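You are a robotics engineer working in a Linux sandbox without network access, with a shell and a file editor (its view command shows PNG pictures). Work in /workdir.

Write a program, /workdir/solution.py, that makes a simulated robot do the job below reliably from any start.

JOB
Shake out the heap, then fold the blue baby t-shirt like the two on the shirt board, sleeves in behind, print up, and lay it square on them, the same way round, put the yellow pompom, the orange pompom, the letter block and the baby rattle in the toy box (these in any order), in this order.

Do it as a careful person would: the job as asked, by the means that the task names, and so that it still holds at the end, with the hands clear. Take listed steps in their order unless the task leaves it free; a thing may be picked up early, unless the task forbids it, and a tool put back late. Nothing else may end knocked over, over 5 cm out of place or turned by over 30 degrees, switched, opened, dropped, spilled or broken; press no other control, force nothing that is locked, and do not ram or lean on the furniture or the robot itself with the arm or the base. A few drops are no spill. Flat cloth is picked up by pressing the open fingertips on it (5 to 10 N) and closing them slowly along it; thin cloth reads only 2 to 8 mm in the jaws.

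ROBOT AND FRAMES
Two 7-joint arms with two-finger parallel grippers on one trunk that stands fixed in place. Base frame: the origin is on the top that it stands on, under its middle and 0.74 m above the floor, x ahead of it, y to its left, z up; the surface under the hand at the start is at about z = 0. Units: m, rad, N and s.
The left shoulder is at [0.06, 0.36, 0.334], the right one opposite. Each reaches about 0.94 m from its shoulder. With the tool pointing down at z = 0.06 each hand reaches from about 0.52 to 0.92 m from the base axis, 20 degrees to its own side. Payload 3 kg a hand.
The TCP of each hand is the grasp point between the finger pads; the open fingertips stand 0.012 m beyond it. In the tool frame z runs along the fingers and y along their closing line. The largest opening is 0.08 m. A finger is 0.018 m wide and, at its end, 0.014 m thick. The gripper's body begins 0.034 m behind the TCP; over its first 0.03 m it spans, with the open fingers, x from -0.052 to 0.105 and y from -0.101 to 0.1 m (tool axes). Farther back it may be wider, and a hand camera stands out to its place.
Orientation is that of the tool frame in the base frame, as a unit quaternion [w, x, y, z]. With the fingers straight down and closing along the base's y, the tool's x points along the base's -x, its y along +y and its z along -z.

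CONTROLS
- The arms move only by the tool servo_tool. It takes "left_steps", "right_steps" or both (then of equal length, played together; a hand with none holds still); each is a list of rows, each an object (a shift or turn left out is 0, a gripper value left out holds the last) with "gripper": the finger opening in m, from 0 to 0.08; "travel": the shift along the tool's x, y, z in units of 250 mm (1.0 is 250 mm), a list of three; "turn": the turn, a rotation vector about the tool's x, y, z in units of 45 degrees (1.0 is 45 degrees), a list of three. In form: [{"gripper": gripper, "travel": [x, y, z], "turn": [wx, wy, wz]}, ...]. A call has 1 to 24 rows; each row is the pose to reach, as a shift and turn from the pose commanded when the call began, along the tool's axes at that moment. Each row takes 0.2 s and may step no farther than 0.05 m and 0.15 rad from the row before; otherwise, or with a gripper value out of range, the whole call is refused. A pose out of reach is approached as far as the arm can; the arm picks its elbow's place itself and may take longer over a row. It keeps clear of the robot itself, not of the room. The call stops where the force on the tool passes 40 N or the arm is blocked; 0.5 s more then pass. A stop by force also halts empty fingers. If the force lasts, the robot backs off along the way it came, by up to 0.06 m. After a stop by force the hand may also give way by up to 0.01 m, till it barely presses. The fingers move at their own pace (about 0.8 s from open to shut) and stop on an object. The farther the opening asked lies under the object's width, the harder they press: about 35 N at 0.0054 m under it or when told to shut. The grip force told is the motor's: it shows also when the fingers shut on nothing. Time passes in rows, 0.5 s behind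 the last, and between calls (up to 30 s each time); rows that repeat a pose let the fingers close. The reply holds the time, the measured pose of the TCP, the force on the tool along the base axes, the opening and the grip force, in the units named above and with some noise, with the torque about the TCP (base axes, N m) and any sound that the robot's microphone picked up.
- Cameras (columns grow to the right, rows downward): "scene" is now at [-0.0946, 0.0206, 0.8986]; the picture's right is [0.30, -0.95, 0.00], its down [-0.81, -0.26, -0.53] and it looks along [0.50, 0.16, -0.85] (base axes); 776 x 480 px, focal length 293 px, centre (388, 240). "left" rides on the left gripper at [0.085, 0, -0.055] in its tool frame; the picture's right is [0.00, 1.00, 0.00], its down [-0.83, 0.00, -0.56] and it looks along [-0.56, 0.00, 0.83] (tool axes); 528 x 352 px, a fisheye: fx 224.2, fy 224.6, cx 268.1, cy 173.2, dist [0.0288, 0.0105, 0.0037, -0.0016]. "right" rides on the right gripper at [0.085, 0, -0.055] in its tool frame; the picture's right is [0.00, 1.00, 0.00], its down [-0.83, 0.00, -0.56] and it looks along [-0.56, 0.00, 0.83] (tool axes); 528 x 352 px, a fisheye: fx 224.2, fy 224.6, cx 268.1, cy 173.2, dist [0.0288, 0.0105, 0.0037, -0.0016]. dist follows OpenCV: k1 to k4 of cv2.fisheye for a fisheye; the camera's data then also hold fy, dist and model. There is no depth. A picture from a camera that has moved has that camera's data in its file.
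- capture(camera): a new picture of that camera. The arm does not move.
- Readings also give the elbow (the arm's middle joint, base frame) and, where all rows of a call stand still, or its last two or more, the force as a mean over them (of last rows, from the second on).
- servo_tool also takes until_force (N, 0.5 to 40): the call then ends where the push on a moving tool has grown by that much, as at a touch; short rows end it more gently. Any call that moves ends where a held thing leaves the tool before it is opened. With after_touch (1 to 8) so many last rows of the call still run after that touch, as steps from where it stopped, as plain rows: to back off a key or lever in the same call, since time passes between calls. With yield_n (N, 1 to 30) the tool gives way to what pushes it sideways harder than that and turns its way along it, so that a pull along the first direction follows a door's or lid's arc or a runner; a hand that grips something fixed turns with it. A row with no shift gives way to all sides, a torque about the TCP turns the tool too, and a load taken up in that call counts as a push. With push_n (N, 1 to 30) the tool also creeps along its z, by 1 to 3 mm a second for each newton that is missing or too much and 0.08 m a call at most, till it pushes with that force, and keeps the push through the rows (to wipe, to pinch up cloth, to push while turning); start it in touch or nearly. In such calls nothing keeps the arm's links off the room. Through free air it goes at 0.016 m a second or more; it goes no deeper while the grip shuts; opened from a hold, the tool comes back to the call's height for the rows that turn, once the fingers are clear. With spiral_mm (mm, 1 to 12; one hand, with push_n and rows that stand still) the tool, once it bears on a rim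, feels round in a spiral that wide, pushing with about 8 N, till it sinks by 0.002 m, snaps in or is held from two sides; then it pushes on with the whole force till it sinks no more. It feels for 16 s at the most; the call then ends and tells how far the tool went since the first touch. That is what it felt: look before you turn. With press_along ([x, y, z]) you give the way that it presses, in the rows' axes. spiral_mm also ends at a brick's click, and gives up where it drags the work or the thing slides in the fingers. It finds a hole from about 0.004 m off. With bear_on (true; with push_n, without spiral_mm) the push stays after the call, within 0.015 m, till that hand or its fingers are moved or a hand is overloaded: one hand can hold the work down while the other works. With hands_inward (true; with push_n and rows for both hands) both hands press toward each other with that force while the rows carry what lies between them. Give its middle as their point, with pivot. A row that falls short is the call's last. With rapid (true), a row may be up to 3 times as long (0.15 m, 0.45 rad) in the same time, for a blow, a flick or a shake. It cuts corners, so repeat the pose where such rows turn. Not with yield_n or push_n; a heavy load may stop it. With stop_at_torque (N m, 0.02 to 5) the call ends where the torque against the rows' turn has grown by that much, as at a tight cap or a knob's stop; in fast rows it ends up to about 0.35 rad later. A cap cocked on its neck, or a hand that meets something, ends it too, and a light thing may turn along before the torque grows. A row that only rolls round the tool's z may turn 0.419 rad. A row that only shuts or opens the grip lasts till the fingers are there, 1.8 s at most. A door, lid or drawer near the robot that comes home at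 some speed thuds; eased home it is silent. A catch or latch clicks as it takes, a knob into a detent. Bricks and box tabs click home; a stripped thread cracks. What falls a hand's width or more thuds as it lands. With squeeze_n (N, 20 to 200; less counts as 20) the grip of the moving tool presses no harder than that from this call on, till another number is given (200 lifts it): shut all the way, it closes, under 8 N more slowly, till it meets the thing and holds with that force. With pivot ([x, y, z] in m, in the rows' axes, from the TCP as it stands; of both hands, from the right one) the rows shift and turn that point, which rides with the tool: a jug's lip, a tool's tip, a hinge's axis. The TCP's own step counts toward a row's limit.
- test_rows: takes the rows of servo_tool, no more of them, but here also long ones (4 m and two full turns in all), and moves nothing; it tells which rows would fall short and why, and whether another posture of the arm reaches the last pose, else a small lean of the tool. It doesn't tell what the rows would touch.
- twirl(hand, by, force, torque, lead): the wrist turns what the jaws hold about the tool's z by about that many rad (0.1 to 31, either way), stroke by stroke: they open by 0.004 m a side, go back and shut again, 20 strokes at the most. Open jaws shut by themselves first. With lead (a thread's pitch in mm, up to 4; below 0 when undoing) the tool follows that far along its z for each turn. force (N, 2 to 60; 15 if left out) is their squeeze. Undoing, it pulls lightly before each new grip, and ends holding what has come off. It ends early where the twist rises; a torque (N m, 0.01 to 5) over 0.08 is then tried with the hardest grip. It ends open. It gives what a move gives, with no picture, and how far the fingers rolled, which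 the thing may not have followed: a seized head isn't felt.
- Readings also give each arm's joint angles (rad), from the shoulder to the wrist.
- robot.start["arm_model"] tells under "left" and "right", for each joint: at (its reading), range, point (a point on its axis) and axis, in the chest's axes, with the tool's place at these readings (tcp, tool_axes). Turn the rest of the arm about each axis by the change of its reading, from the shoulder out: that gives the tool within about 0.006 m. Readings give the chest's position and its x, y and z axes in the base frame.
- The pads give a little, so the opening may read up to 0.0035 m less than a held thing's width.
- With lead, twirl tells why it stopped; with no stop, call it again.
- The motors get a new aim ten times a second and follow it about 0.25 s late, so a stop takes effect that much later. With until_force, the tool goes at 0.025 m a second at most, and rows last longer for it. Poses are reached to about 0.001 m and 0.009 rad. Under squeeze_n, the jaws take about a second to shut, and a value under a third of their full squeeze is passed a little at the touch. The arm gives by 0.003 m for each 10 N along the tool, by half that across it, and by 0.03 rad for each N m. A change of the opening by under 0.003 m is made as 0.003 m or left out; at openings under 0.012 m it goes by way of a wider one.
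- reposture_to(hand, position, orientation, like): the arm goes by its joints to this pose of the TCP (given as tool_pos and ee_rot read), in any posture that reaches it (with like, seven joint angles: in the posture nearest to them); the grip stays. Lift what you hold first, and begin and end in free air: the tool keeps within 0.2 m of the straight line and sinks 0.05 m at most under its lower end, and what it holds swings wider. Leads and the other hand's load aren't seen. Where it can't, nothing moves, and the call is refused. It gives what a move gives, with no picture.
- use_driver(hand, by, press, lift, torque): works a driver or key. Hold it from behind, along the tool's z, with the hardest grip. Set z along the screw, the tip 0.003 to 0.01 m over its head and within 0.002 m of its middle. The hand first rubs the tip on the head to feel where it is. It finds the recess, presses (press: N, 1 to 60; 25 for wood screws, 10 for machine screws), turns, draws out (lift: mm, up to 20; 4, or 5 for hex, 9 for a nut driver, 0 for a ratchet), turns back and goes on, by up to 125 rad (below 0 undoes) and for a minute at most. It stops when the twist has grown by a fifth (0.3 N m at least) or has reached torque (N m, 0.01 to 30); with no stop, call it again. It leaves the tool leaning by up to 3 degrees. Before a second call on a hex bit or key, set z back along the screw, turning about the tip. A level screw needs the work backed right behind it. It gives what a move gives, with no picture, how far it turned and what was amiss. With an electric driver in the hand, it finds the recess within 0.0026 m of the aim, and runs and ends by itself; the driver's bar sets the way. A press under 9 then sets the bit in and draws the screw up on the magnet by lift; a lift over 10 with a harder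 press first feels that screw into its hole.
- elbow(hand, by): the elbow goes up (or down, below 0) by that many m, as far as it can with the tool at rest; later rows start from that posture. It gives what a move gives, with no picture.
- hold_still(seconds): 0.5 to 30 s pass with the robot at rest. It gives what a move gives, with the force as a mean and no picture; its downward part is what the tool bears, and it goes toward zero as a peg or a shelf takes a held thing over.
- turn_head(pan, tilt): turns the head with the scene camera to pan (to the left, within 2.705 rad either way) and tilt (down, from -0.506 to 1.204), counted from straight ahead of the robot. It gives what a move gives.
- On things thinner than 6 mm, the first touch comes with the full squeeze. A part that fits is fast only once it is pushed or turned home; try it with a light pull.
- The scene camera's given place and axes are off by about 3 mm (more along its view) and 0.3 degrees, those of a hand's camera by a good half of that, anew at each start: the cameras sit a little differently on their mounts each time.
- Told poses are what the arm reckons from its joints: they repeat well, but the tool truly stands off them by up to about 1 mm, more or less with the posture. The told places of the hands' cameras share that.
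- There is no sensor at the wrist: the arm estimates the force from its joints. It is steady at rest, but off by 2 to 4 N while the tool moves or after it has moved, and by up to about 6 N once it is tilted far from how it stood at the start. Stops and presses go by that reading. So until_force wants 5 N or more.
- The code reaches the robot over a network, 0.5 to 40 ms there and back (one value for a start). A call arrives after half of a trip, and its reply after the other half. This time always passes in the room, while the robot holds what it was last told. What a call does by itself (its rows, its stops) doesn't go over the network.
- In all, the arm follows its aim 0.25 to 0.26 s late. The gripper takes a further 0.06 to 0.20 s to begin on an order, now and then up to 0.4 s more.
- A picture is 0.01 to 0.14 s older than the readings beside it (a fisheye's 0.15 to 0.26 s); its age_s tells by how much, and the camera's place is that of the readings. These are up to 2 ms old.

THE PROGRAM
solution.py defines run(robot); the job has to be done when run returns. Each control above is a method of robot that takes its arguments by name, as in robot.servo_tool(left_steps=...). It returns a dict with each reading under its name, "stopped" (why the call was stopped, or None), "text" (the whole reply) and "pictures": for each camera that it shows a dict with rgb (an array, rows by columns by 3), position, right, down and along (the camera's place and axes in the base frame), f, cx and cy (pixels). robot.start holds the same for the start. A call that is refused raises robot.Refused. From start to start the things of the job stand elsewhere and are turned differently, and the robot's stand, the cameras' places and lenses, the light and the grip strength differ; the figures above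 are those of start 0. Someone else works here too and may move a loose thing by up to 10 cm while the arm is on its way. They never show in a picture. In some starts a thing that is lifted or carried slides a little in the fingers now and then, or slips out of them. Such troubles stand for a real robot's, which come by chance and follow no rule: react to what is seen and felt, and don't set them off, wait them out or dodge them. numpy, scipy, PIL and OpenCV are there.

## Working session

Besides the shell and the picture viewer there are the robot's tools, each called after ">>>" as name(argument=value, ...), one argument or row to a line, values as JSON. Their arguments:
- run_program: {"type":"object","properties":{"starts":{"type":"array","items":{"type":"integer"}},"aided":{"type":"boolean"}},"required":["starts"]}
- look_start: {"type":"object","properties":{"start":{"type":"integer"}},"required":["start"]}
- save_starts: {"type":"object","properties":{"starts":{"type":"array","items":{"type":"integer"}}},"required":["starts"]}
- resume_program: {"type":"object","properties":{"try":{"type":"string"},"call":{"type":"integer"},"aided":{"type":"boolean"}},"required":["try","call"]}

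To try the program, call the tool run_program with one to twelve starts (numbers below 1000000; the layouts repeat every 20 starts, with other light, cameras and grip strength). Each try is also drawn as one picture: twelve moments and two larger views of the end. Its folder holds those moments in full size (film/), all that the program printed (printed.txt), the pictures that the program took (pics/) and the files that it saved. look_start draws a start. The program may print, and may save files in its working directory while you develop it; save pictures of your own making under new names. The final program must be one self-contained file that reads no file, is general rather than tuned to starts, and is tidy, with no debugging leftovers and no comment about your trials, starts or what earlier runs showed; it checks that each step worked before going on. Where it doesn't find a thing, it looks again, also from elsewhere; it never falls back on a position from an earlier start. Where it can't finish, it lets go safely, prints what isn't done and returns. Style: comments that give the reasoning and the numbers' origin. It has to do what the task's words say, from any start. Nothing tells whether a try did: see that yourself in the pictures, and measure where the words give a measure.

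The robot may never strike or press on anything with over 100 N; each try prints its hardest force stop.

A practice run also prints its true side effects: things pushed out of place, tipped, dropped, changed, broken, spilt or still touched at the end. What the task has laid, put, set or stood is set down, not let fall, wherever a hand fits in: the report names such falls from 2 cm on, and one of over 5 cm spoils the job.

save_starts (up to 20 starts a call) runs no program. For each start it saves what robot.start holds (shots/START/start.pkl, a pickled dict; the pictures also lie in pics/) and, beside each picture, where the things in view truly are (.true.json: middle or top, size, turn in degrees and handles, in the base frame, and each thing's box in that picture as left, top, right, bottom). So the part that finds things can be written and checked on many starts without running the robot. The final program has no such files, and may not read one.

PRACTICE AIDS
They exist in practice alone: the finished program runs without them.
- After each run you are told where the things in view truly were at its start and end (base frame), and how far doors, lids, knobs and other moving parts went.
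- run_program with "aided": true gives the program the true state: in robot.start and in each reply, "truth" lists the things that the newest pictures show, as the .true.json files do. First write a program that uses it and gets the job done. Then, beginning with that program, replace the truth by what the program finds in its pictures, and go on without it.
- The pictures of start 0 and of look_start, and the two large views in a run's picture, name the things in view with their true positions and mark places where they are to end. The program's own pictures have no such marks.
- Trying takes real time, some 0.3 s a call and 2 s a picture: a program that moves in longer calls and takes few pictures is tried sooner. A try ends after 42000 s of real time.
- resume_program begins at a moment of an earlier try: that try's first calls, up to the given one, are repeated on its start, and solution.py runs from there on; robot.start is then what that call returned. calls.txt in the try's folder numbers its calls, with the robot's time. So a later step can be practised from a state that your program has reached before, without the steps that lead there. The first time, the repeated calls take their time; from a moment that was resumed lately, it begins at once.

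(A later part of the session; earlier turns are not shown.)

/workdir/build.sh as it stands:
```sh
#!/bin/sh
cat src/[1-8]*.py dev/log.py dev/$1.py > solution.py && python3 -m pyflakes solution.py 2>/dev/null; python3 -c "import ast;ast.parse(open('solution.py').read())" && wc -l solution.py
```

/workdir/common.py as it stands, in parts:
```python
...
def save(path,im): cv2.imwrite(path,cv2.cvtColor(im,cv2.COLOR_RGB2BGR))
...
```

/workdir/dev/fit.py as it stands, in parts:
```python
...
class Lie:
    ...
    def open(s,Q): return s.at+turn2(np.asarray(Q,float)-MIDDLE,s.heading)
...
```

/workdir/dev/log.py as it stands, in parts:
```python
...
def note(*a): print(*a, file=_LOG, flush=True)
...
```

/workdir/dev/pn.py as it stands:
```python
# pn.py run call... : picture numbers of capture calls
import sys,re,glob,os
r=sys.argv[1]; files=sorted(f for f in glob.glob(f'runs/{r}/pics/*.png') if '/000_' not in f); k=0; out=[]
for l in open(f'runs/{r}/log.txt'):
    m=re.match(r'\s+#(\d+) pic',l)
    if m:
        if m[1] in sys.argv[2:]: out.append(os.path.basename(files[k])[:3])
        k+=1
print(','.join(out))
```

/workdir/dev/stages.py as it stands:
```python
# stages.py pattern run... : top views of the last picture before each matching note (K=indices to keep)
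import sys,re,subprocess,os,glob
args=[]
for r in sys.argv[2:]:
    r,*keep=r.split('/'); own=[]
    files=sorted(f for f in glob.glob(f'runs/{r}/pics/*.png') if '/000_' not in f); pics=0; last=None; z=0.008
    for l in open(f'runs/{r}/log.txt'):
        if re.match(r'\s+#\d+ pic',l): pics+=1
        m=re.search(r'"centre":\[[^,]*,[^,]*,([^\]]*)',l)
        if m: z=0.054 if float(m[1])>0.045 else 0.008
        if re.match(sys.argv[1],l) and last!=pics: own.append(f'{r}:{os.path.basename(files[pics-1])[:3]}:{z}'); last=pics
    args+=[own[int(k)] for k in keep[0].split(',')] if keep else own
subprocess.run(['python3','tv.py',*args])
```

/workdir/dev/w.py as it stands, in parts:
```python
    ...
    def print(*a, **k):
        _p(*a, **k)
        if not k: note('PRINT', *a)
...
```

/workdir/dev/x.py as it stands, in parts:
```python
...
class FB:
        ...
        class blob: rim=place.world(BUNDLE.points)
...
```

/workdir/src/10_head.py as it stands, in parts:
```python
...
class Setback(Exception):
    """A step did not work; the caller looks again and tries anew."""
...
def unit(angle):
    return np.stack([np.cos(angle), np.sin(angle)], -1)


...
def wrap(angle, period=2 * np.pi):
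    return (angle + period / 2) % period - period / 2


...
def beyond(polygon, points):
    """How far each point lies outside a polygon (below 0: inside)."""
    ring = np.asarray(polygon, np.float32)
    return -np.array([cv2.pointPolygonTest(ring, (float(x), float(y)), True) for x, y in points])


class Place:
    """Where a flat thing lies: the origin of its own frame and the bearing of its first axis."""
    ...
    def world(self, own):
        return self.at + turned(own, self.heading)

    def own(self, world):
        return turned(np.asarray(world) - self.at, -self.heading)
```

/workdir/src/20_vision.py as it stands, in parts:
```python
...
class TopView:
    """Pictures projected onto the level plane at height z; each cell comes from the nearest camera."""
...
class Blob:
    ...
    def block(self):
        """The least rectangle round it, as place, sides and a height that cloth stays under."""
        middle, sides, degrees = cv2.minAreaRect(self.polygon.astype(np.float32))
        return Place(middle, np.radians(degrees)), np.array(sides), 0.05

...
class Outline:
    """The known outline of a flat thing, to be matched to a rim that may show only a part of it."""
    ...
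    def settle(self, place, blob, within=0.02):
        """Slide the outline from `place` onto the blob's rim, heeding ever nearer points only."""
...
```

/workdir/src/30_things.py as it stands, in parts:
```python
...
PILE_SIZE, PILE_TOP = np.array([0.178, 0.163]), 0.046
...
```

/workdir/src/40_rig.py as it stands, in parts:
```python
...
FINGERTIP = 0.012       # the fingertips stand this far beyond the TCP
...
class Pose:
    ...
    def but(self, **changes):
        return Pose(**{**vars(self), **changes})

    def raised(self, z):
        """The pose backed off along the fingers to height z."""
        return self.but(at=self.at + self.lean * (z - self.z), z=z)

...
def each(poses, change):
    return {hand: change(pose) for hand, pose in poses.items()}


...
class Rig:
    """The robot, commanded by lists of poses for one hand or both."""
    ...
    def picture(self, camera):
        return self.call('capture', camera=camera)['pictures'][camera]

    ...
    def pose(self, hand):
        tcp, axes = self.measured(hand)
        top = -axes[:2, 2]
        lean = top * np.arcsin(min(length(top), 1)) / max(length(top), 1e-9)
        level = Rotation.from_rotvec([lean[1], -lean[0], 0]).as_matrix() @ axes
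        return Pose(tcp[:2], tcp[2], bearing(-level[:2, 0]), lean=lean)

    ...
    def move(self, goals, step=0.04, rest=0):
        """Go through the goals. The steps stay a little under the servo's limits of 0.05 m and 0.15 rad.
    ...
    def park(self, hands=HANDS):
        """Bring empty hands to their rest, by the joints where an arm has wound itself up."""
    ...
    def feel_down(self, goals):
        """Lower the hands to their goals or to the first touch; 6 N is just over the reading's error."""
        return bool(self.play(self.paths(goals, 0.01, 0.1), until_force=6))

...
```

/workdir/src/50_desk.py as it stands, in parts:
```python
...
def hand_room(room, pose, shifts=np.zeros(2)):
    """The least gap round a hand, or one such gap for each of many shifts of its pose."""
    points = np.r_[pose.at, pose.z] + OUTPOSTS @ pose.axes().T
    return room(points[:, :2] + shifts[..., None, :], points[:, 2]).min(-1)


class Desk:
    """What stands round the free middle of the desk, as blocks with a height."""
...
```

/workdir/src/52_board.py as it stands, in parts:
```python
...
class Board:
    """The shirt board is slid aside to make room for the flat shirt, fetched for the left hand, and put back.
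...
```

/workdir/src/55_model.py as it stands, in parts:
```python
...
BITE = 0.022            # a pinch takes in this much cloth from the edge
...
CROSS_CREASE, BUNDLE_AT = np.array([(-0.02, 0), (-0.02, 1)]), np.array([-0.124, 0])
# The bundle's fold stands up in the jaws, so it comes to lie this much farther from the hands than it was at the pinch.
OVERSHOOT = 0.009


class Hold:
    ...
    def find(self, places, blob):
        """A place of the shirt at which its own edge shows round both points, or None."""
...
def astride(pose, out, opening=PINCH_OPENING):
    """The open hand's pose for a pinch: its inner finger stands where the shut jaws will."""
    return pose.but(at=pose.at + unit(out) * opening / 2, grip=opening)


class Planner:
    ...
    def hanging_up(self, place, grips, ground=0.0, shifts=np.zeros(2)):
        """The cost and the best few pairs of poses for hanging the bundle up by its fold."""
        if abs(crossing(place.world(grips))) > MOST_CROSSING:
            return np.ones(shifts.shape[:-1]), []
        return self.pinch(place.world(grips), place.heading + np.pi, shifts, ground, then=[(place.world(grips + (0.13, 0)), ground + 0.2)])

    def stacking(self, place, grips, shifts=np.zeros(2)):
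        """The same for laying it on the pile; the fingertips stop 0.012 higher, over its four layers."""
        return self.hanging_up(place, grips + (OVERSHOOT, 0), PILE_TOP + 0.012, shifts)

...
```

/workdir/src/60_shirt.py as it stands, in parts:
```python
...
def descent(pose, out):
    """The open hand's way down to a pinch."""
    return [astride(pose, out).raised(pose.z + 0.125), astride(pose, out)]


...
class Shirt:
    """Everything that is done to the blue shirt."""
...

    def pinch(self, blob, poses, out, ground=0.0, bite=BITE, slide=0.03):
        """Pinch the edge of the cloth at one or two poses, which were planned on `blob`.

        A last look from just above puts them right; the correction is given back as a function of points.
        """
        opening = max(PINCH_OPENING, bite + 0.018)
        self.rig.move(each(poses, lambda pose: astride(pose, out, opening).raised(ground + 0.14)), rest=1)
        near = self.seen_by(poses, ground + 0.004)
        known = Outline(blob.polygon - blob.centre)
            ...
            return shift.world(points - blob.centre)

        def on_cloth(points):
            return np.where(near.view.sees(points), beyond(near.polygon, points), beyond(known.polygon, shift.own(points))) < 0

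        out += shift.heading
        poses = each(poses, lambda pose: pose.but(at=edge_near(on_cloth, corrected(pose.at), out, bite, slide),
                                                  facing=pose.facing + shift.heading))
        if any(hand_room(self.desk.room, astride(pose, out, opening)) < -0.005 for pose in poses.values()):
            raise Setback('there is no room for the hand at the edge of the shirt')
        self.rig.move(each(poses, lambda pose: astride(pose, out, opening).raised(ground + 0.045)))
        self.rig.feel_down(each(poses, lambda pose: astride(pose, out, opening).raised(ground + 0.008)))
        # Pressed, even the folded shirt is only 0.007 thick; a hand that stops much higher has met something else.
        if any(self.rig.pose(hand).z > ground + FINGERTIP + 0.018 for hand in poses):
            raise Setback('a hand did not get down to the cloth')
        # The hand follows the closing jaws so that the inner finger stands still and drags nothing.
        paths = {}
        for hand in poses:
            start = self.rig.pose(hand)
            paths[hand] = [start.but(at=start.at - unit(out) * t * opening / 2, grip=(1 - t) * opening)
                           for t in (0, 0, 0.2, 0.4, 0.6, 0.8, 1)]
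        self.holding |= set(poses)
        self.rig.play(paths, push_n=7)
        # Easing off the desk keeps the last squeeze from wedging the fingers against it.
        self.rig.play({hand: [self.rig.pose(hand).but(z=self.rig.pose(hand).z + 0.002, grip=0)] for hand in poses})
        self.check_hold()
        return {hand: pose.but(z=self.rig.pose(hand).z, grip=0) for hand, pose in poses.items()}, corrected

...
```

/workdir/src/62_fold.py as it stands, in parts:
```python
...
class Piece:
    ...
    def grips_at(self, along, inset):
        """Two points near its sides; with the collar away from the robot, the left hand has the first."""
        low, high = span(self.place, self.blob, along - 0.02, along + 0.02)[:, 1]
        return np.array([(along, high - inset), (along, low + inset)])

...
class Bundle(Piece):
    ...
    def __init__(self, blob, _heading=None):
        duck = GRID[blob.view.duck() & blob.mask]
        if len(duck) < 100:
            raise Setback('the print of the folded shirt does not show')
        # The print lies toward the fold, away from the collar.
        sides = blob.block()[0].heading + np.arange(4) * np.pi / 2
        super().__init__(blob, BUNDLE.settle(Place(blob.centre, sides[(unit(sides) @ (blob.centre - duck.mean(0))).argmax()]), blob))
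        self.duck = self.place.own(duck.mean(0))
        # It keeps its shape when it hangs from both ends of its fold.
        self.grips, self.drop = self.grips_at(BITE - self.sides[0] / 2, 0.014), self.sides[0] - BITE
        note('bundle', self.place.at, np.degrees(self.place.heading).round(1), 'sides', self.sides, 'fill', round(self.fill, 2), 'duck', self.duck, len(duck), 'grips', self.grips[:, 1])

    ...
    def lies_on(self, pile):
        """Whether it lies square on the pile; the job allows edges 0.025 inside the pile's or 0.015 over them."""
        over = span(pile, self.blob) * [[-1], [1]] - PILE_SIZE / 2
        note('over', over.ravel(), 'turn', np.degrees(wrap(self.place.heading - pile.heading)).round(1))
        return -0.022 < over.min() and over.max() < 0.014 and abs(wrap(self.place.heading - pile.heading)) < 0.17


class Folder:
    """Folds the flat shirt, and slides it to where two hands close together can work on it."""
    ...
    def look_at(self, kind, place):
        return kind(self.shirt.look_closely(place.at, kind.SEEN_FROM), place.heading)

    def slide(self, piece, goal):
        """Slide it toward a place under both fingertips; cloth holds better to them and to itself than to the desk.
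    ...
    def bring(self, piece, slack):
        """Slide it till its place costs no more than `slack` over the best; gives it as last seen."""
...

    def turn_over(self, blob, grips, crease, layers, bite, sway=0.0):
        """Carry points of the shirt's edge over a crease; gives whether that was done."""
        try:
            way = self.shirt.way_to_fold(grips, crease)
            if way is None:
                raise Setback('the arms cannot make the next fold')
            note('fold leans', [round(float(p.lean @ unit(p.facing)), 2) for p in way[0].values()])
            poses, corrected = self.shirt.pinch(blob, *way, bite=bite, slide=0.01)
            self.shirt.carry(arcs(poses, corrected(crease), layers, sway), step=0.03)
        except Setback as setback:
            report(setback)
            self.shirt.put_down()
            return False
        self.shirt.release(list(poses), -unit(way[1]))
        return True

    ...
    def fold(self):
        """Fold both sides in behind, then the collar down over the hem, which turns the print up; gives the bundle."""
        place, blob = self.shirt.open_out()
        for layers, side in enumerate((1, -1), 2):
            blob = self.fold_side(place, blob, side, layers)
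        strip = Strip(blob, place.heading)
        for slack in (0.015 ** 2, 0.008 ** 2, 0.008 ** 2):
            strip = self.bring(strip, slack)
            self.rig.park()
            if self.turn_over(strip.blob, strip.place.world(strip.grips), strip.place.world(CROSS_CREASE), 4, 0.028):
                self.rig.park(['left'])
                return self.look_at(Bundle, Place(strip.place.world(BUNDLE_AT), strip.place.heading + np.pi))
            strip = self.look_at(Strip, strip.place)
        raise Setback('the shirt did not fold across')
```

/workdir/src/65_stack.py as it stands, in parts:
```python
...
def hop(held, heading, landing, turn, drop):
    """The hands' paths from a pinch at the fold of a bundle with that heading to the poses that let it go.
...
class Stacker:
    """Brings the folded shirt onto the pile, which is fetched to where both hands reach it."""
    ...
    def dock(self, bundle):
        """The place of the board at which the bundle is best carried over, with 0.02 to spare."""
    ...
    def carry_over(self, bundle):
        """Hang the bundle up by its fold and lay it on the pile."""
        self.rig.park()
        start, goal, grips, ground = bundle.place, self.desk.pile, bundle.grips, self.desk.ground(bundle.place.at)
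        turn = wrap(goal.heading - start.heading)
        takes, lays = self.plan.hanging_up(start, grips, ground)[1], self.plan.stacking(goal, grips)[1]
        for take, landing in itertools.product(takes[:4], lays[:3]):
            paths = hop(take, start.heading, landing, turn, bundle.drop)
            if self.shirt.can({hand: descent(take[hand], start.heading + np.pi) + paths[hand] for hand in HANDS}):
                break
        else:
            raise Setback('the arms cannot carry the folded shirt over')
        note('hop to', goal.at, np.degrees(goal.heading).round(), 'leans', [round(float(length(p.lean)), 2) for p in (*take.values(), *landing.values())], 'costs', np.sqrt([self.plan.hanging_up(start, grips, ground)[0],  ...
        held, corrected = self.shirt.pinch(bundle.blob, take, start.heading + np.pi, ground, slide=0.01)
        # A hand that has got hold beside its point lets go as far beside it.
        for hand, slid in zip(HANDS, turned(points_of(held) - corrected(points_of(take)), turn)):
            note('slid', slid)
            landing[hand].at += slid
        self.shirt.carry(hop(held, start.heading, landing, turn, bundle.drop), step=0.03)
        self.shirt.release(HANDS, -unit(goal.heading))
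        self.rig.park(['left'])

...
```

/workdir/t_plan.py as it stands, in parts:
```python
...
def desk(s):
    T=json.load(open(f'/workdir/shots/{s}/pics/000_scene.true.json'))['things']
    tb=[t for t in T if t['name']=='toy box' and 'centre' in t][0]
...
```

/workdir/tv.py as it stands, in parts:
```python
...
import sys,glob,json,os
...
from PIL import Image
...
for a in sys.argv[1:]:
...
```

View /workdir/pics/a.png

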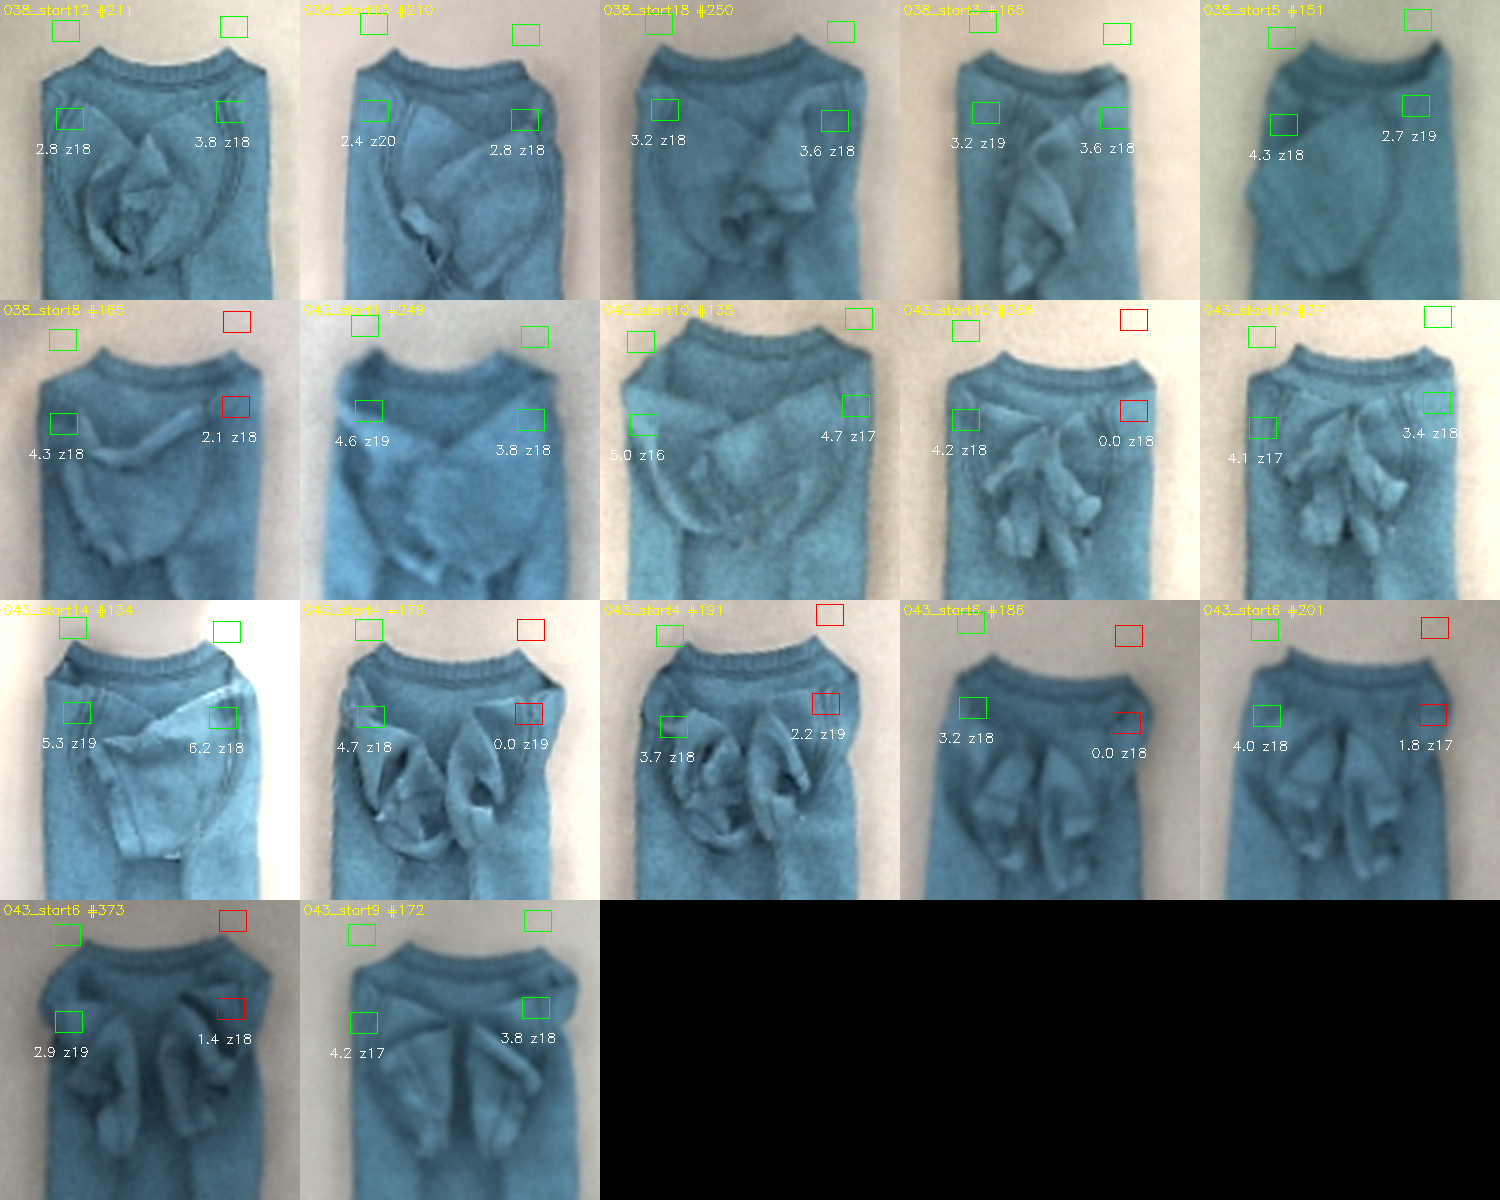

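```bash
cd /workdir; rm -rf bak/src_043; cp -r src bak/src_043
python3 - <<'E'
import re
def sub(f,a,b):
    s=open(f).read(); assert s.count(a)==1,(f,a,s.count(a)); open(f,'w').write(s.replace(a,b))
f='src/60_shirt.py'
sub(f,"def pinch(self, blob, poses, out, ground=0.0, bite=BITE, slide=0.03):","def pinch(self, blob, poses, out, ground=0.0, bite=BITE, slide=0.03, scoop=0.0):")
sub(f,"""        if any(hand_room(self.desk.room, astride(pose, out, opening)) < -0.005 for pose in poses.values()):
            raise Setback('there is no room for the hand at the edge of the shirt')
        self.rig.move(each(poses, lambda pose: astride(pose, out, opening).raised(ground + 0.045)))
        self.rig.feel_down(each(poses, lambda pose: astride(pose, out, opening).raised(ground + 0.008)))
""","""        # Tilted by `scoop`, the outer finger gets down to the desk although the inner one stands on thick cloth.
        starts = each(poses, lambda pose: astride(pose, out, opening).but(lean=pose.lean + scoop * unit(out)))
        starts = each(starts, lambda pose: pose.but(at=pose.at + FINGERTIP * scoop * unit(out)))
        if any(hand_room(self.desk.room, start) < -0.005 for start in starts.values()):
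            raise Setback('there is no room for the hand at the edge of the shirt')
        self.rig.move(each(starts, lambda start: start.raised(ground + 0.045)))
        self.rig.feel_down(each(starts, lambda start: start.raised(ground + 0.008)))
""")
sub(f,"""start.but(at=start.at - unit(out) * t * opening / 2, grip=(1 - t) * opening)
""","""start.but(at=start.at - unit(out) * t * opening / 2, z=start.z - scoop * t * opening / 4, grip=(1 - t) * opening)
""")
f='src/62_fold.py'
sub(f,"def turn_over(self, blob, grips, crease, layers, bite, sway=0.0):","def turn_over(self, blob, grips, crease, layers, bite, sway=0.0, scoop=0.0):")
sub(f,"bite=bite, slide=0.01)","bite=bite, slide=0.01, scoop=scoop)")
sub(f,"strip.place.world(CROSS_CREASE), 4, 0.028):","strip.place.world(CROSS_CREASE), 4, 0.028, scoop=SCOOP):")
sub(f,"""        self.grips, self.drop = self.grips_at(BITE - self.sides[0] / 2, 0.014), self.sides[0] - BITE
""","""        inside = HOP_BITE + 0.008 * (END > 0)
        self.grips, self.drop = self.grips_at(END * (self.sides[0] / 2 - inside), 0.014), self.sides[0] - inside
""")
f='src/55_model.py'
sub(f,"OVERSHOOT = 0.009\n","OVERSHOOT = 0.009\nEND, HOP_BITE, SCOOP, HOP_SCOOP = 1, 0.035, 0.08, 0.1\n")
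sub(f,"place.heading + np.pi, shifts, ground, then=[(place.world(grips + (0.13, 0)), ground + 0.2)])","place.heading + np.pi * (END < 0), shifts, ground, then=[(place.world(grips - (END * 0.13, 0)), ground + 0.2)])")
sub(f,"grips + (OVERSHOOT, 0), PILE_TOP","grips - (END * OVERSHOOT, 0), PILE_TOP")
f='src/65_stack.py'
sub(f,"""        turn = wrap(goal.heading - start.heading)
""","""        turn, out = wrap(goal.heading - start.heading), start.heading + np.pi * (END < 0)
""")
sub(f,"paths = hop(take, start.heading, landing","paths = hop(take, out + np.pi, landing")
sub(f,"descent(take[hand], start.heading + np.pi)","descent(take[hand], out)")
sub(f,"take, start.heading + np.pi, ground, slide=0.01)","take, out, ground, HOP_BITE, 0.01, HOP_SCOOP)")
sub(f,"hop(held, start.heading, landing","hop(held, out + np.pi, landing")
sub(f,"-unit(goal.heading))","unit(out + turn))")
E
cat > dev/s.py <<'E'
import traceback
exec(open('/workdir/dev/s_par.py').read())
CROSS_CREASE=np.array([(CC,0),(CC,1)]); BUNDLE_AT=np.array([-0.104+CC,0])
_carry=Shirt.carry
def carry(self,goals,**o):
    if SNAP[0] and len(goals)==2:
        n=len(goals['left'])-6
        self.rig.move(each(goals,lambda p:p[:4]),**o); self.rig.picture('scene')
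        self.rig.move(each(goals,lambda p:p[4:n+1]),**o); self.rig.picture('scene')
        _carry(self,each(goals,lambda p:p[n+1:]),**o); self.rig.picture('scene')
    else: _carry(self,goals,**o)
Shirt.carry=carry; SNAP=[False]
def run(robot):
  try:
    rig=Rig(robot); desk=Desk(Place(BOXP[0],np.radians(BOXP[1])),Place(PILEP[0],np.radians(PILEP[1])),TUB)
    shirt=Shirt(rig,desk); F=Folder(shirt); board=Board(rig,desk); S=Stacker(F,board)
    place=Place(AT[0],np.radians(AT[1]))
    if STAGE=='strip':
        strip=F.look_at(Strip,place); rig.park()
        if not F.turn_over(strip.blob, strip.place.world(strip.grips), strip.place.world(CROSS_CREASE), 4, CROSS_BITE, scoop=SCOOP): return
        rig.park(['left']); place=Place(strip.place.world(BUNDLE_AT), strip.place.heading + np.pi)
    bundle=F.look_at(Bundle,place)
    if not HOP: return
    bundle=F.bring(bundle,0.02**2); board.slide(S.dock(bundle),0.022,bundle.blob.block()); bundle=F.look_at(Bundle,bundle.place)
    SNAP[0]=SNAPS
    S.carry_over(bundle); bundle=F.look_at(Bundle,desk.pile); bundle.lies_on(board.find())
  except Exception: note('FAILED',traceback.format_exc()[-900:])
E
python3 - <<'E'
import json
for t in json.load(open('/workdir/shots/4/pics/000_scene.true.json')):
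    if t['name'] in('toy box','sewing tub'): print(t)
E
cat > dev/s_par.py <<'E'
BOXP,TUB,PILEP,AT,STAGE=((0.479,0.30),0),0.19,((0.468,-0.582),2.4),((0.465,-0.233),207.8),'strip'
CC,CROSS_BITE,END,HOP_BITE,SCOOP,HOP_SCOOP,HOP,SNAPS=-0.011,0.028,1,0.035,0.08,0.1,True,True
E
```

```text
Traceback (most recent call last):
  File "<stdin>", line 3, in <module>
TypeError: string indices must be integers, not 'str'
```

```bash
cd /workdir; python3 - <<'E'
import json
d=json.load(open('/workdir/shots/4/pics/000_scene.true.json'))
for t in d['things']:
    if t['name'] in('toy box','sewing tub'): print(t)
E
```

```text
{'name': 'toy box', 'top': [0.469, 0.186, 0.01], 'size': [0.174, 0.144], 'yaw': -87.0}
{'name': 'sewing tub', 'centre': [0.679, 0.18, 0.035], 'size': [0.27, 0.2, 0.07], 'yaw': -90.0, 'tilt': 0, 'foot_top_z': [0.0, 0.07], 'box': [336, 160, 418, 220]}
{'name': 'toy box', 'centre': [0.469, 0.186, 0.031], 'size': [0.18, 0.15, 0.05], 'yaw': -87.0, 'tilt': 0, 'foot_top_z': [0.006, 0.056], 'box': [333, 212, 394, 262]}
```

```bash
cd /workdir; sed -i 's/((0.479,0.30),0),0.19/((0.469,0.186),3),0.045/' dev/s_par.py; ./build.sh s
```

```text
2034 solution.py
```

>>> resume_program(
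  try="043_start4",
  call=167,
  aided=true,
)

```text
start 4: the program ran to its end; ended at 376 s after 65 calls; force stops 0; side effects: none; picture: runs/044_start4/film.png
truly, at the start (base frame, m): blue baby t-shirt middle [0.446, -0.086, 0.03], its own corners (two of the hem, then the upper outer ends) [[0.431, -0.057, 0.001], [0.494, -0.032, 0.002], [0.523, -0.051, 0.001], [0.384, -0.138, 0.002]], the middle of its top edge [0.482, -0.073, 0.034], 22% lying open; pompom middle [0.228, 0.243, 0.028], turned -15.0 degrees; toy box top [0.469, 0.186, 0.01], turned -87.0 degrees; pompom middle [0.258, 0.12, 0.028], turned 9.0 degrees; letter block middle [0.331, 0.242, 0.024], turned -79.0 degrees; baby rattle middle [0.336, 0.138, 0.021], turned -93.0 degrees; light switch rocker middle [0.786, 0.4, 0.453], turned to 7.0 degrees (shut -7.0, open 7.0); sewing tub middle [0.679, 0.18, 0.035], turned -90.0 degrees; toy box middle [0.469, 0.186, 0.031], turned -87.0 degrees; toy board middle [0.379, 0.182, 0.003], turned -87.0 degrees
truly, at the end (base frame, m): blue baby t-shirt middle [0.416, -0.402, 0.06], its own corners (two of the hem, then the upper outer ends) [[0.493, -0.372, 0.056], [0.495, -0.426, 0.053], [0.4, -0.411, 0.059], [0.358, -0.358, 0.066]], the middle of its top edge [0.503, -0.403, 0.048], 27% lying open; pompom middle [0.228, 0.243, 0.028], turned -15.0 degrees; toy box top [0.469, 0.186, 0.01], turned -87.0 degrees; pompom middle [0.258, 0.12, 0.028], turned 9.0 degrees; letter block middle [0.331, 0.242, 0.024], turned -79.0 degrees; baby rattle middle [0.336, 0.138, 0.021], turned -93.0 degrees; folded baby t-shirt middle [0.432, -0.399, 0.036], turned -90.0 degrees; folded baby t-shirt middle [0.437, -0.399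, 0.016], turned -91.0 degrees; shirt board middle [0.436, -0.397, 0.003], turned -91.0 degrees; toy box middle [0.469, 0.186, 0.031], turned -87.0 degrees; toy board middle [0.379, 0.182, 0.003], turned -87.0 degrees; light switch rocker middle [0.786, 0.4, 0.453], turned to 7.0 degrees (shut -7.0, open 7.0); sewing tub middle [0.679, 0.18, 0.035], turned -90.0 degrees
truly, parts that move: light switch rocker turns from -7 (shut) to 7 (open) degrees: 7 at the start, 7 to 7 on the way, 7 at the end
```

```bash
cd /workdir; cut -c1-170 runs/044_start4/log.txt | grep -v "truth\|test:" | grep -E "^[a-zA-Z]|push_n| 1 l" ; H=0.15 N=380 C=4 python3 dev/stages.py 'strip|bundle' 044_start4/0,1,-2,-1; cp pics/a.png pics/b.png; ls runs/044_start4/pics/*scene*.png
```

```text
strip [ 0.467 -0.233] 207.8 sides [0.33  0.148] fill 0.96
upper [0.143]
fold leans [-0.32, -0.24]
   #11 [1839s t=284.6] 7 push_n l:[0.323,-0.246,0.018] Fz9 w4.0 e0.50 r:[0.372,-0.338,0.017] Fz5 w3.7 e0.61  
   #12 [1851s t=285.3] 1 l:[0.323,-0.246,0.018] Fz7 w4.0 e0.50 r:[0.372,-0.339,0.018] Fz2 w3.7 e0.61  
   #14 [1930s t=290.0] 1 l:[0.575,-0.109,0.034] Fz1 w17.4 e0.48 r:[0.624,-0.205,0.035] Fz-1 w17.0 e0.54  
bundle [ 0.553 -0.19 ] 28.6 sides [0.169 0.156] fill 0.96 duck [-0.04   0.003] 661 grips [ 0.064 -0.06 ]
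bring costs [0.206 0.019]
slide cloth to [ 0.49  -0.134] 30.0 goal [ 0.49  -0.134] 30.0
   #22 [2080s t=306.1] 8 push_n r:[0.492,-0.134,0.023] Fz8 w79.7 e0.58  
bundle [ 0.492 -0.133] 30.6 sides [0.168 0.155] fill 0.97 duck [-0.038  0.004] 718 grips [ 0.062 -0.061]
bring costs [0.019 0.019]
dock cost 0.015
slide to [ 0.43 -0.39] 0.0
board [ 0.468 -0.583] 2.3
push [4.712 2.5   0.127] to [ 0.443 -0.459] 20.5
board [ 0.444 -0.466] 20.2
push [ 4.712 -4.5    0.078] to [ 0.431 -0.39 ] 0.1
board [ 0.434 -0.399] -0.4
bundle [ 0.492 -0.134] 29.3 sides [0.168 0.156] fill 0.97 duck [-0.038  0.004] 713 grips [ 0.064 -0.06 ]
hop to [ 0.434 -0.399] -0.0 leans [0.24, 0.32, 0.32, 0.24] costs [0.013 0.013]
   #50 [2305s t=352.4] 7 push_n l:[0.494,-0.059,0.019] Fz6 w7.4 e0.52 r:[0.553,-0.168,0.019] Fz9 w7.1 e0.54  
   #51 [2325s t=353.1] 1 l:[0.494,-0.059,0.019] Fz4 w7.1 e0.52 r:[0.552,-0.169,0.019] Fz6 w7.1 e0.54  
slid [-0.005  0.   ]
slid [-0.007  0.   ]
   #58 [2576s t=364.6] 1 l:[0.461,-0.337,0.073] Fz2 w20.1 e0.41 r:[0.458,-0.46,0.074] Fz-1 w20.8 e0.61  
bundle [ 0.425 -0.401] 6.8 sides [0.17  0.155] fill 0.93 duck [-0.035  0.004] 695 grips [ 0.054 -0.065]
board [ 0.431 -0.399] -0.8
over [ 0.002  0.005 -0.011 -0.012] turn 7.7
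runs/044_start4/pics/257_scene.png
runs/044_start4/pics/259_scene.png
runs/044_start4/pics/261_scene.png
```

View /workdir/pics/b.png

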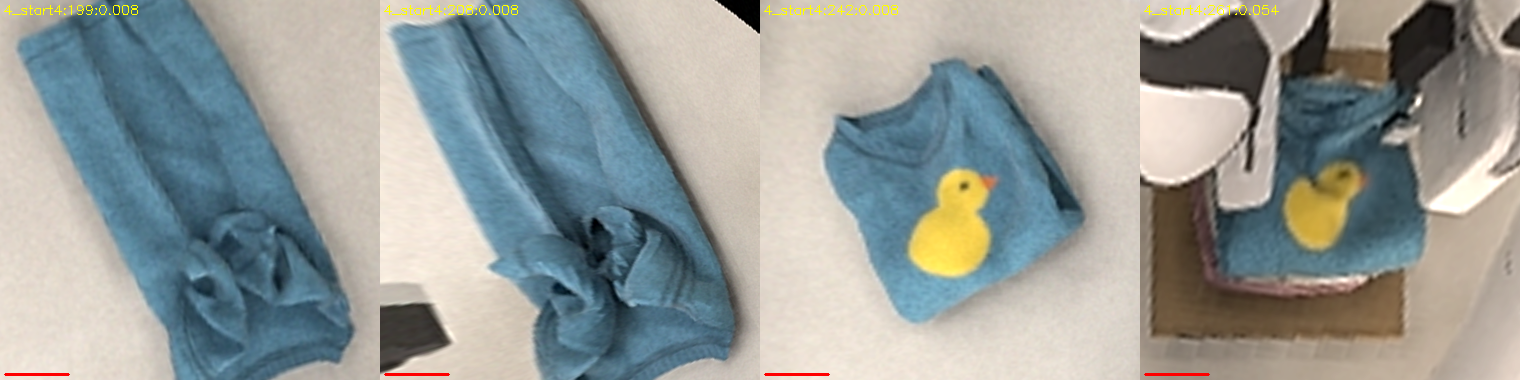

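```bash
cd /workdir; ls runs/044_start4/pics/*.png | xargs -n1 basename | tr '\n' ' '; H=0.14 N=400 C=4 python3 tv.py 044_start4:$(ls runs/044_start4/pics/*right.png | tail -2 | head -1 | xargs basename | cut -c1-3):0.056 044_start4:$(ls runs/044_start4/pics/*right.png | tail -1 | xargs basename | cut -c1-3):0.056; python3 - <<'E'
import cv2,numpy as np
a=cv2.imread('pics/a.png')
ims=[cv2.resize(cv2.imread(f'runs/044_start4/pics/{n}_scene.png')[110:330,330:600],(490,400),interpolation=cv2.INTER_CUBIC) for n in (257,259,261)]
b=np.hstack(ims); a=np.pad(a,((0,0),(0,b.shape[1]-a.shape[1]),(0,0)))
cv2.imwrite('pics/a.png',np.vstack([b,a]))
E
grep truth runs/044_start4/log.txt | tail -1
```

```text
199_right.png 201_right.png 207_left.png 208_right.png 220_right.png 226_right.png 229_right.png 235_right.png 242_right.png 244_right.png 249_left.png 250_right.png 257_scene.png 259_scene.png 261_scene.png 267_right.png 269_right.png       truth {"centre":[0.416,-0.402,0.06],"corners":[[0.343,-0.333,0.068],[0.356,-0.483,0.055],[0.492,-0.474,0.055],[0.488,-0.325,0.05]],"top_z":0.086,"own_corners":[[0.493,-0.372,0.056],[0.495,-0.426,0.053],[0.4,-0.411,0.059],[0.358,-0.358,0.066]],"lies_open":0.27,"neck":[0.503,-0.403,0.048]}
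```

View /workdir/pics/a.png

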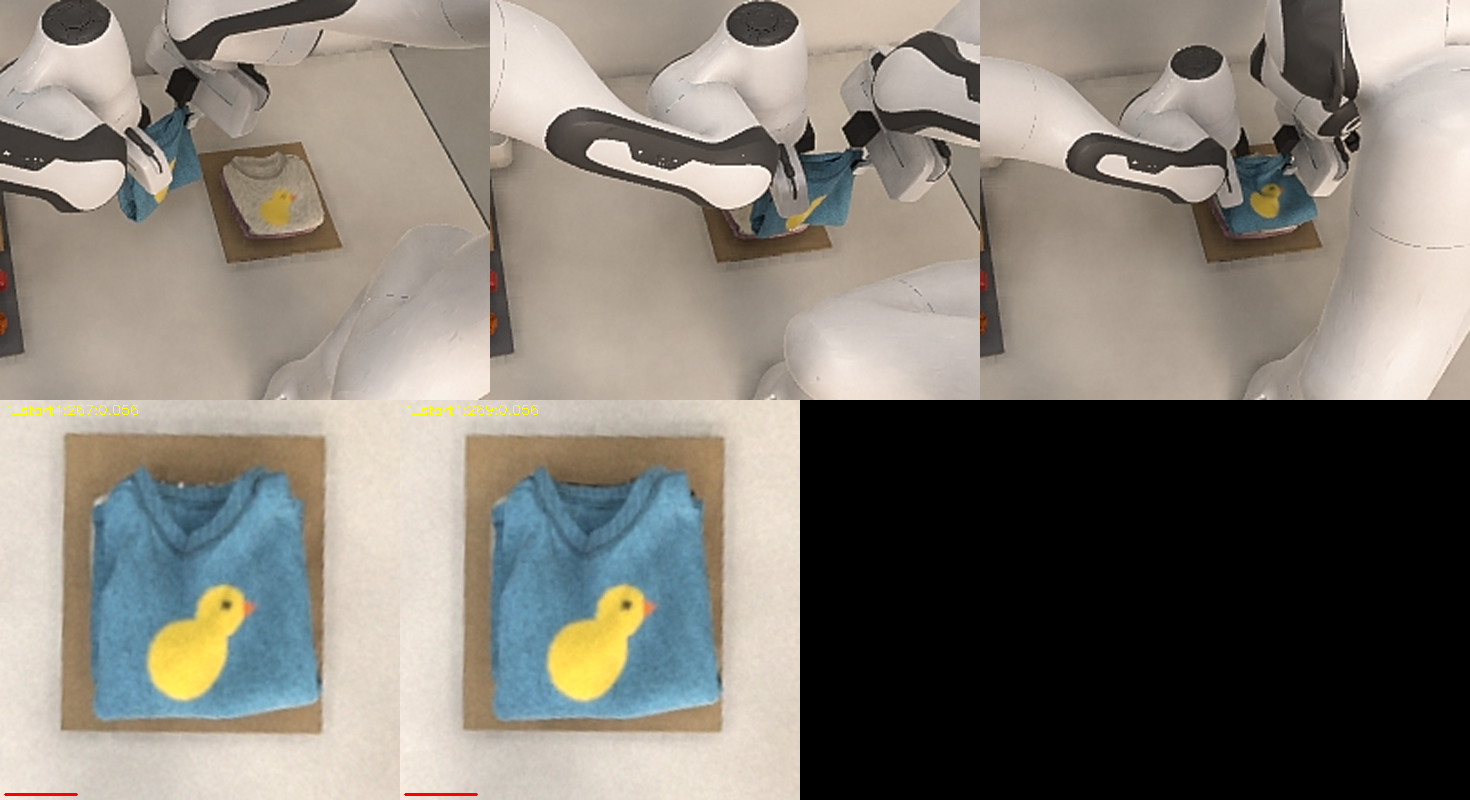

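```bash
cd /workdir; grep -E "^   #(37[3-9]) " runs/043_start1/log.txt | cut -c1-190; P=$(python3 dev/pn.py 043_start1 373 378 379); echo $P; cat > dev/t_e2.py <<E
import sys,glob,json
for f in sorted(glob.glob('/workdir/src/[1-2]*.py')): exec(open(f).read())
from PIL import Image
def load(r,n):
    f=glob.glob(f'/workdir/runs/{r}/pics/{int(n):03d}_*.png')[0]
    p=json.load(open(f[:-4]+'.json')); p['rgb']=np.array(Image.open(f).convert('RGB')); return p
ns='$P'.split(','); ps=[load('043_start1',n) for n in ns]; ims=[]
for pics,z in (([ps[0]],0.008),(ps[1:],0.004),(ps[1:2],0.004),(ps[2:],0.004)):
    v=TopView(pics,z); b=v.shirt(); im=np.clip(v.rgb,0,255).astype(np.uint8).copy(); im[~v.seen]=0; cv2.drawContours(im,[b.ring],-1,(255,0,0),1); ims.append(cv2.resize(im[70:290,200:440],None,fx=1.6,fy=1.6))
Image.fromarray(np.hstack(ims)).save('/workdir/pics/a.png')
E
python3 dev/t_e2.py
```

```text
   #373 pic right
   #375 [3589s t=526.5] 12 l:[0.38,0.36,0.301] Fz2 w40.2 e0.61 r:[0.42,-0.52,0.299] Fz-0 w40.0 e0.66  
   #377 [3594s t=529.5] 12 l:[0.368,-0.027,0.14] Fz-1 w40.2 e0.63 r:[0.355,-0.236,0.139] Fz-0 w40.0 e0.66  
   #378 pic left
   #379 pic right
412,417,418
```

View /workdir/pics/a.png

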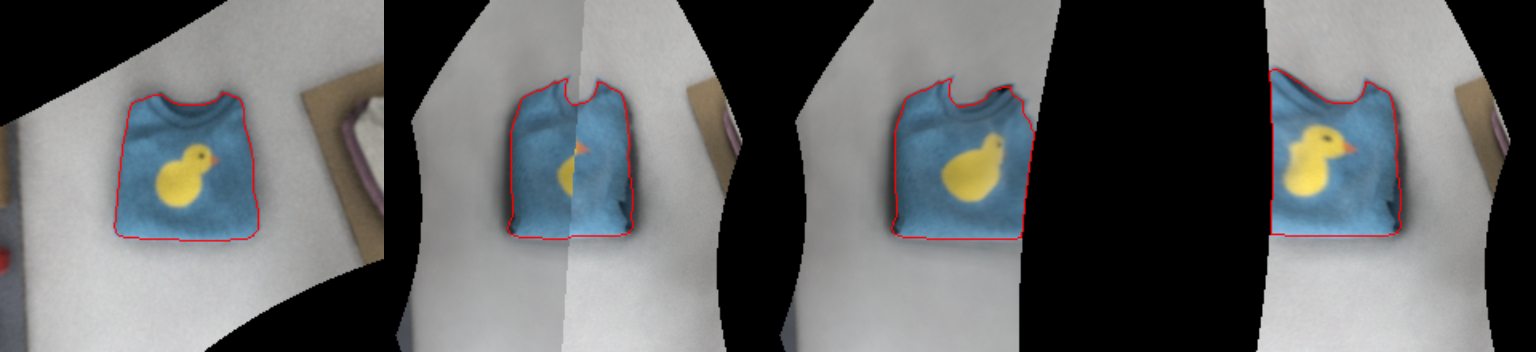

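```bash
cd /workdir; cat > dev/t_near.py <<'E'
import sys,re,glob,os,json
for f in sorted(glob.glob('/workdir/src/[1-2]*.py')): exec(open(f).read())
from PIL import Image
np.set_printoptions(precision=3,suppress=True,linewidth=200)
def load(f):
    p=json.load(open(f[:-4]+'.json')); p['rgb']=np.array(Image.open(f).convert('RGB')); return p
for r in sys.argv[1:]:
    files=sorted(f for f in glob.glob(f'runs/{r}/pics/*.png') if '/000_' not in f); k=0; pic=None; prev=''
    for l in open(f'runs/{r}/log.txt'):
        m=re.match(r'\s+#\d+ pic (\w+)',l)
        if m:
            k+=1
            if pic and prev=='left' and m[1]=='right':
                far=TopView([load(pic)],g+0.008).shirt(); out=[]
                for z in (0.004,0.012,0.018):
                    near=TopView([load(files[k-2]),load(files[k-1])],g+z).shirt()
                    known=Outline(far.polygon-far.centre); sh=known.settle(Place(far.centre,0),near)
                    out.append(f'{np.round((sh.at-far.centre)*1000)} {np.degrees(sh.heading):4.1f} fit {np.mean(np.abs(beyond(known.polygon, sh.own(near.rim))) < 0.008):.2f}')
                print(r,kind,' | '.join(out)); pic=None
            prev=m[1]
        t=re.search(r'"centre":\[[^,]*,[^,]*,([^\]]*)',l)
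        if t: gz=0.046 if float(t[1])>0.045 else 0
        if re.match('strip|bundle',l): pic=files[k-1]; kind=l[:6]; g=gz
        elif re.match('open_out',l): pic=None
E
python3 dev/t_near.py $(ls runs | grep -E '^0(43|38)_')
```

```text
038_start12 strip  [ 1. -3.] -0.3 fit 0.82 | [-0.  1.]  0.8 fit 0.65 | [-2.  7.]  0.0 fit 0.55
038_start12 bundle [ 3. -3.] -1.2 fit 0.84 | [-0.  2.] -0.0 fit 0.68 | [-3.  6.] -2.1 fit 0.63
038_start13 strip  [5. 2.] -0.1 fit 0.81 | [4. 4.]  2.2 fit 0.80 | [3. 5.]  5.0 fit 0.58
038_start13 bundle [2. 0.]  0.1 fit 0.88 | [ 0. -0.] -2.4 fit 0.88 | [-1. -5.] -1.8 fit 0.65
038_start18 strip  [ 3. -0.]  0.0 fit 0.91 | [ 5. -8.] -0.2 fit 0.55 | [  8. -10.]  0.6 fit 0.48
038_start18 bundle [4. 3.] -0.2 fit 0.96 | [-1.  6.] -3.4 fit 0.76 | [-3.  9.] -2.6 fit 0.62
038_start3 strip  [-2.  2.] -0.1 fit 0.81 | [-5.  1.]  4.6 fit 0.65 | [-9. -3.]  7.7 fit 0.47
038_start3 bundle [1. 5.] -1.2 fit 0.98 | [-1.  4.] -0.7 fit 0.95 | [ 2. -1.]  0.1 fit 0.68
038_start5 strip  [ 3. -4.]  0.0 fit 0.91 | [-0.  1.]  0.4 fit 0.56 | [  9. -11.]  0.6 fit 0.50
038_start5 bundle [ 6. -2.] -1.3 fit 0.90 | [ 4. -3.]  2.3 fit 0.88 | [ 2. -2.]  7.0 fit 0.77
038_start8 strip  [-0. -1.] -0.5 fit 0.88 | [-1. -9.]  0.3 fit 0.67 | [-5.  3.] -3.6 fit 0.49
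043_start1 strip  [ 1. -0.] -0.2 fit 0.87 | [1. 0.] -0.2 fit 0.91 | [ 6. -5.] -0.4 fit 0.54
043_start1 bundle [ 3. -7.]  5.7 fit 0.73 | [ 2. -0.]  0.6 fit 0.89 | [ 1. -1.]  0.5 fit 0.87
043_start1 bundle [ 3. -6.]  5.7 fit 0.72 | [2. 2.] -0.9 fit 0.87 | [ 1. -0.] -0.5 fit 0.88
043_start1 bundle [ 3. -6.]  5.2 fit 0.72 | [3. 1.] -0.8 fit 0.87 | [ 2. -1.] -0.2 fit 0.87
043_start1 bundle [ 4. -6.]  5.0 fit 0.72 | [ 3. -0.]  0.6 fit 0.89 | [ 2. -0.]  0.2 fit 0.88
043_start1 bundle [ 3. -7.]  5.6 fit 0.70 | [2. 0.]  0.0 fit 0.89 | [ 1. -1.] -0.3 fit 0.86
043_start10 strip  [-0. -1.]  0.0 fit 0.88 | [-1. -1.] -0.5 fit 0.87 | [-3.  8.]  0.3 fit 0.54
043_start10 bundle [ 1. -0.] -0.6 fit 0.87 | [-0. -0.]  0.9 fit 0.85 | [1. 7.] -1.4 fit 0.59
043_start10 strip  [-4. -3.]  0.8 fit 0.82 | [-5. -1.] -2.5 fit 0.53 | [  3. -13.]  1.0 fit 0.54
043_start10 strip  [-5. -3.]  0.2 fit 0.80 | [-5. -0.] -3.4 fit 0.53 | [-9. 10.]  0.2 fit 0.49
043_start10 bundle [1. 0.] -0.6 fit 0.95 | [-2.  1.] -3.9 fit 0.93 | [ 1. -5.]  2.0 fit 0.65
043_start10 bundle [-2.  2.]  2.0 fit 0.92 | [-5. -2.]  4.9 fit 0.89 | [-5. -6.]  4.1 fit 0.68
043_start10 bundle [-0. -3.]  1.2 fit 0.84 | [-3. -6.] -2.1 fit 0.82 | [ -6. -10.] -1.5 fit 0.72Traceback (most recent call last):
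  File "/workdir/dev/t_near.py", line 17, in <module>
    known=Outline(far.polygon-far.centre); sh=known.settle(Place(far.centre,0),near)
                                              ~~~~~~~~~~~~^^^^^^^^^^^^^^^^^^^^^^^^^^
  File "<string>", line 149, in settle
AttributeError: 'NoneType' object has no attribute 'rim'
```

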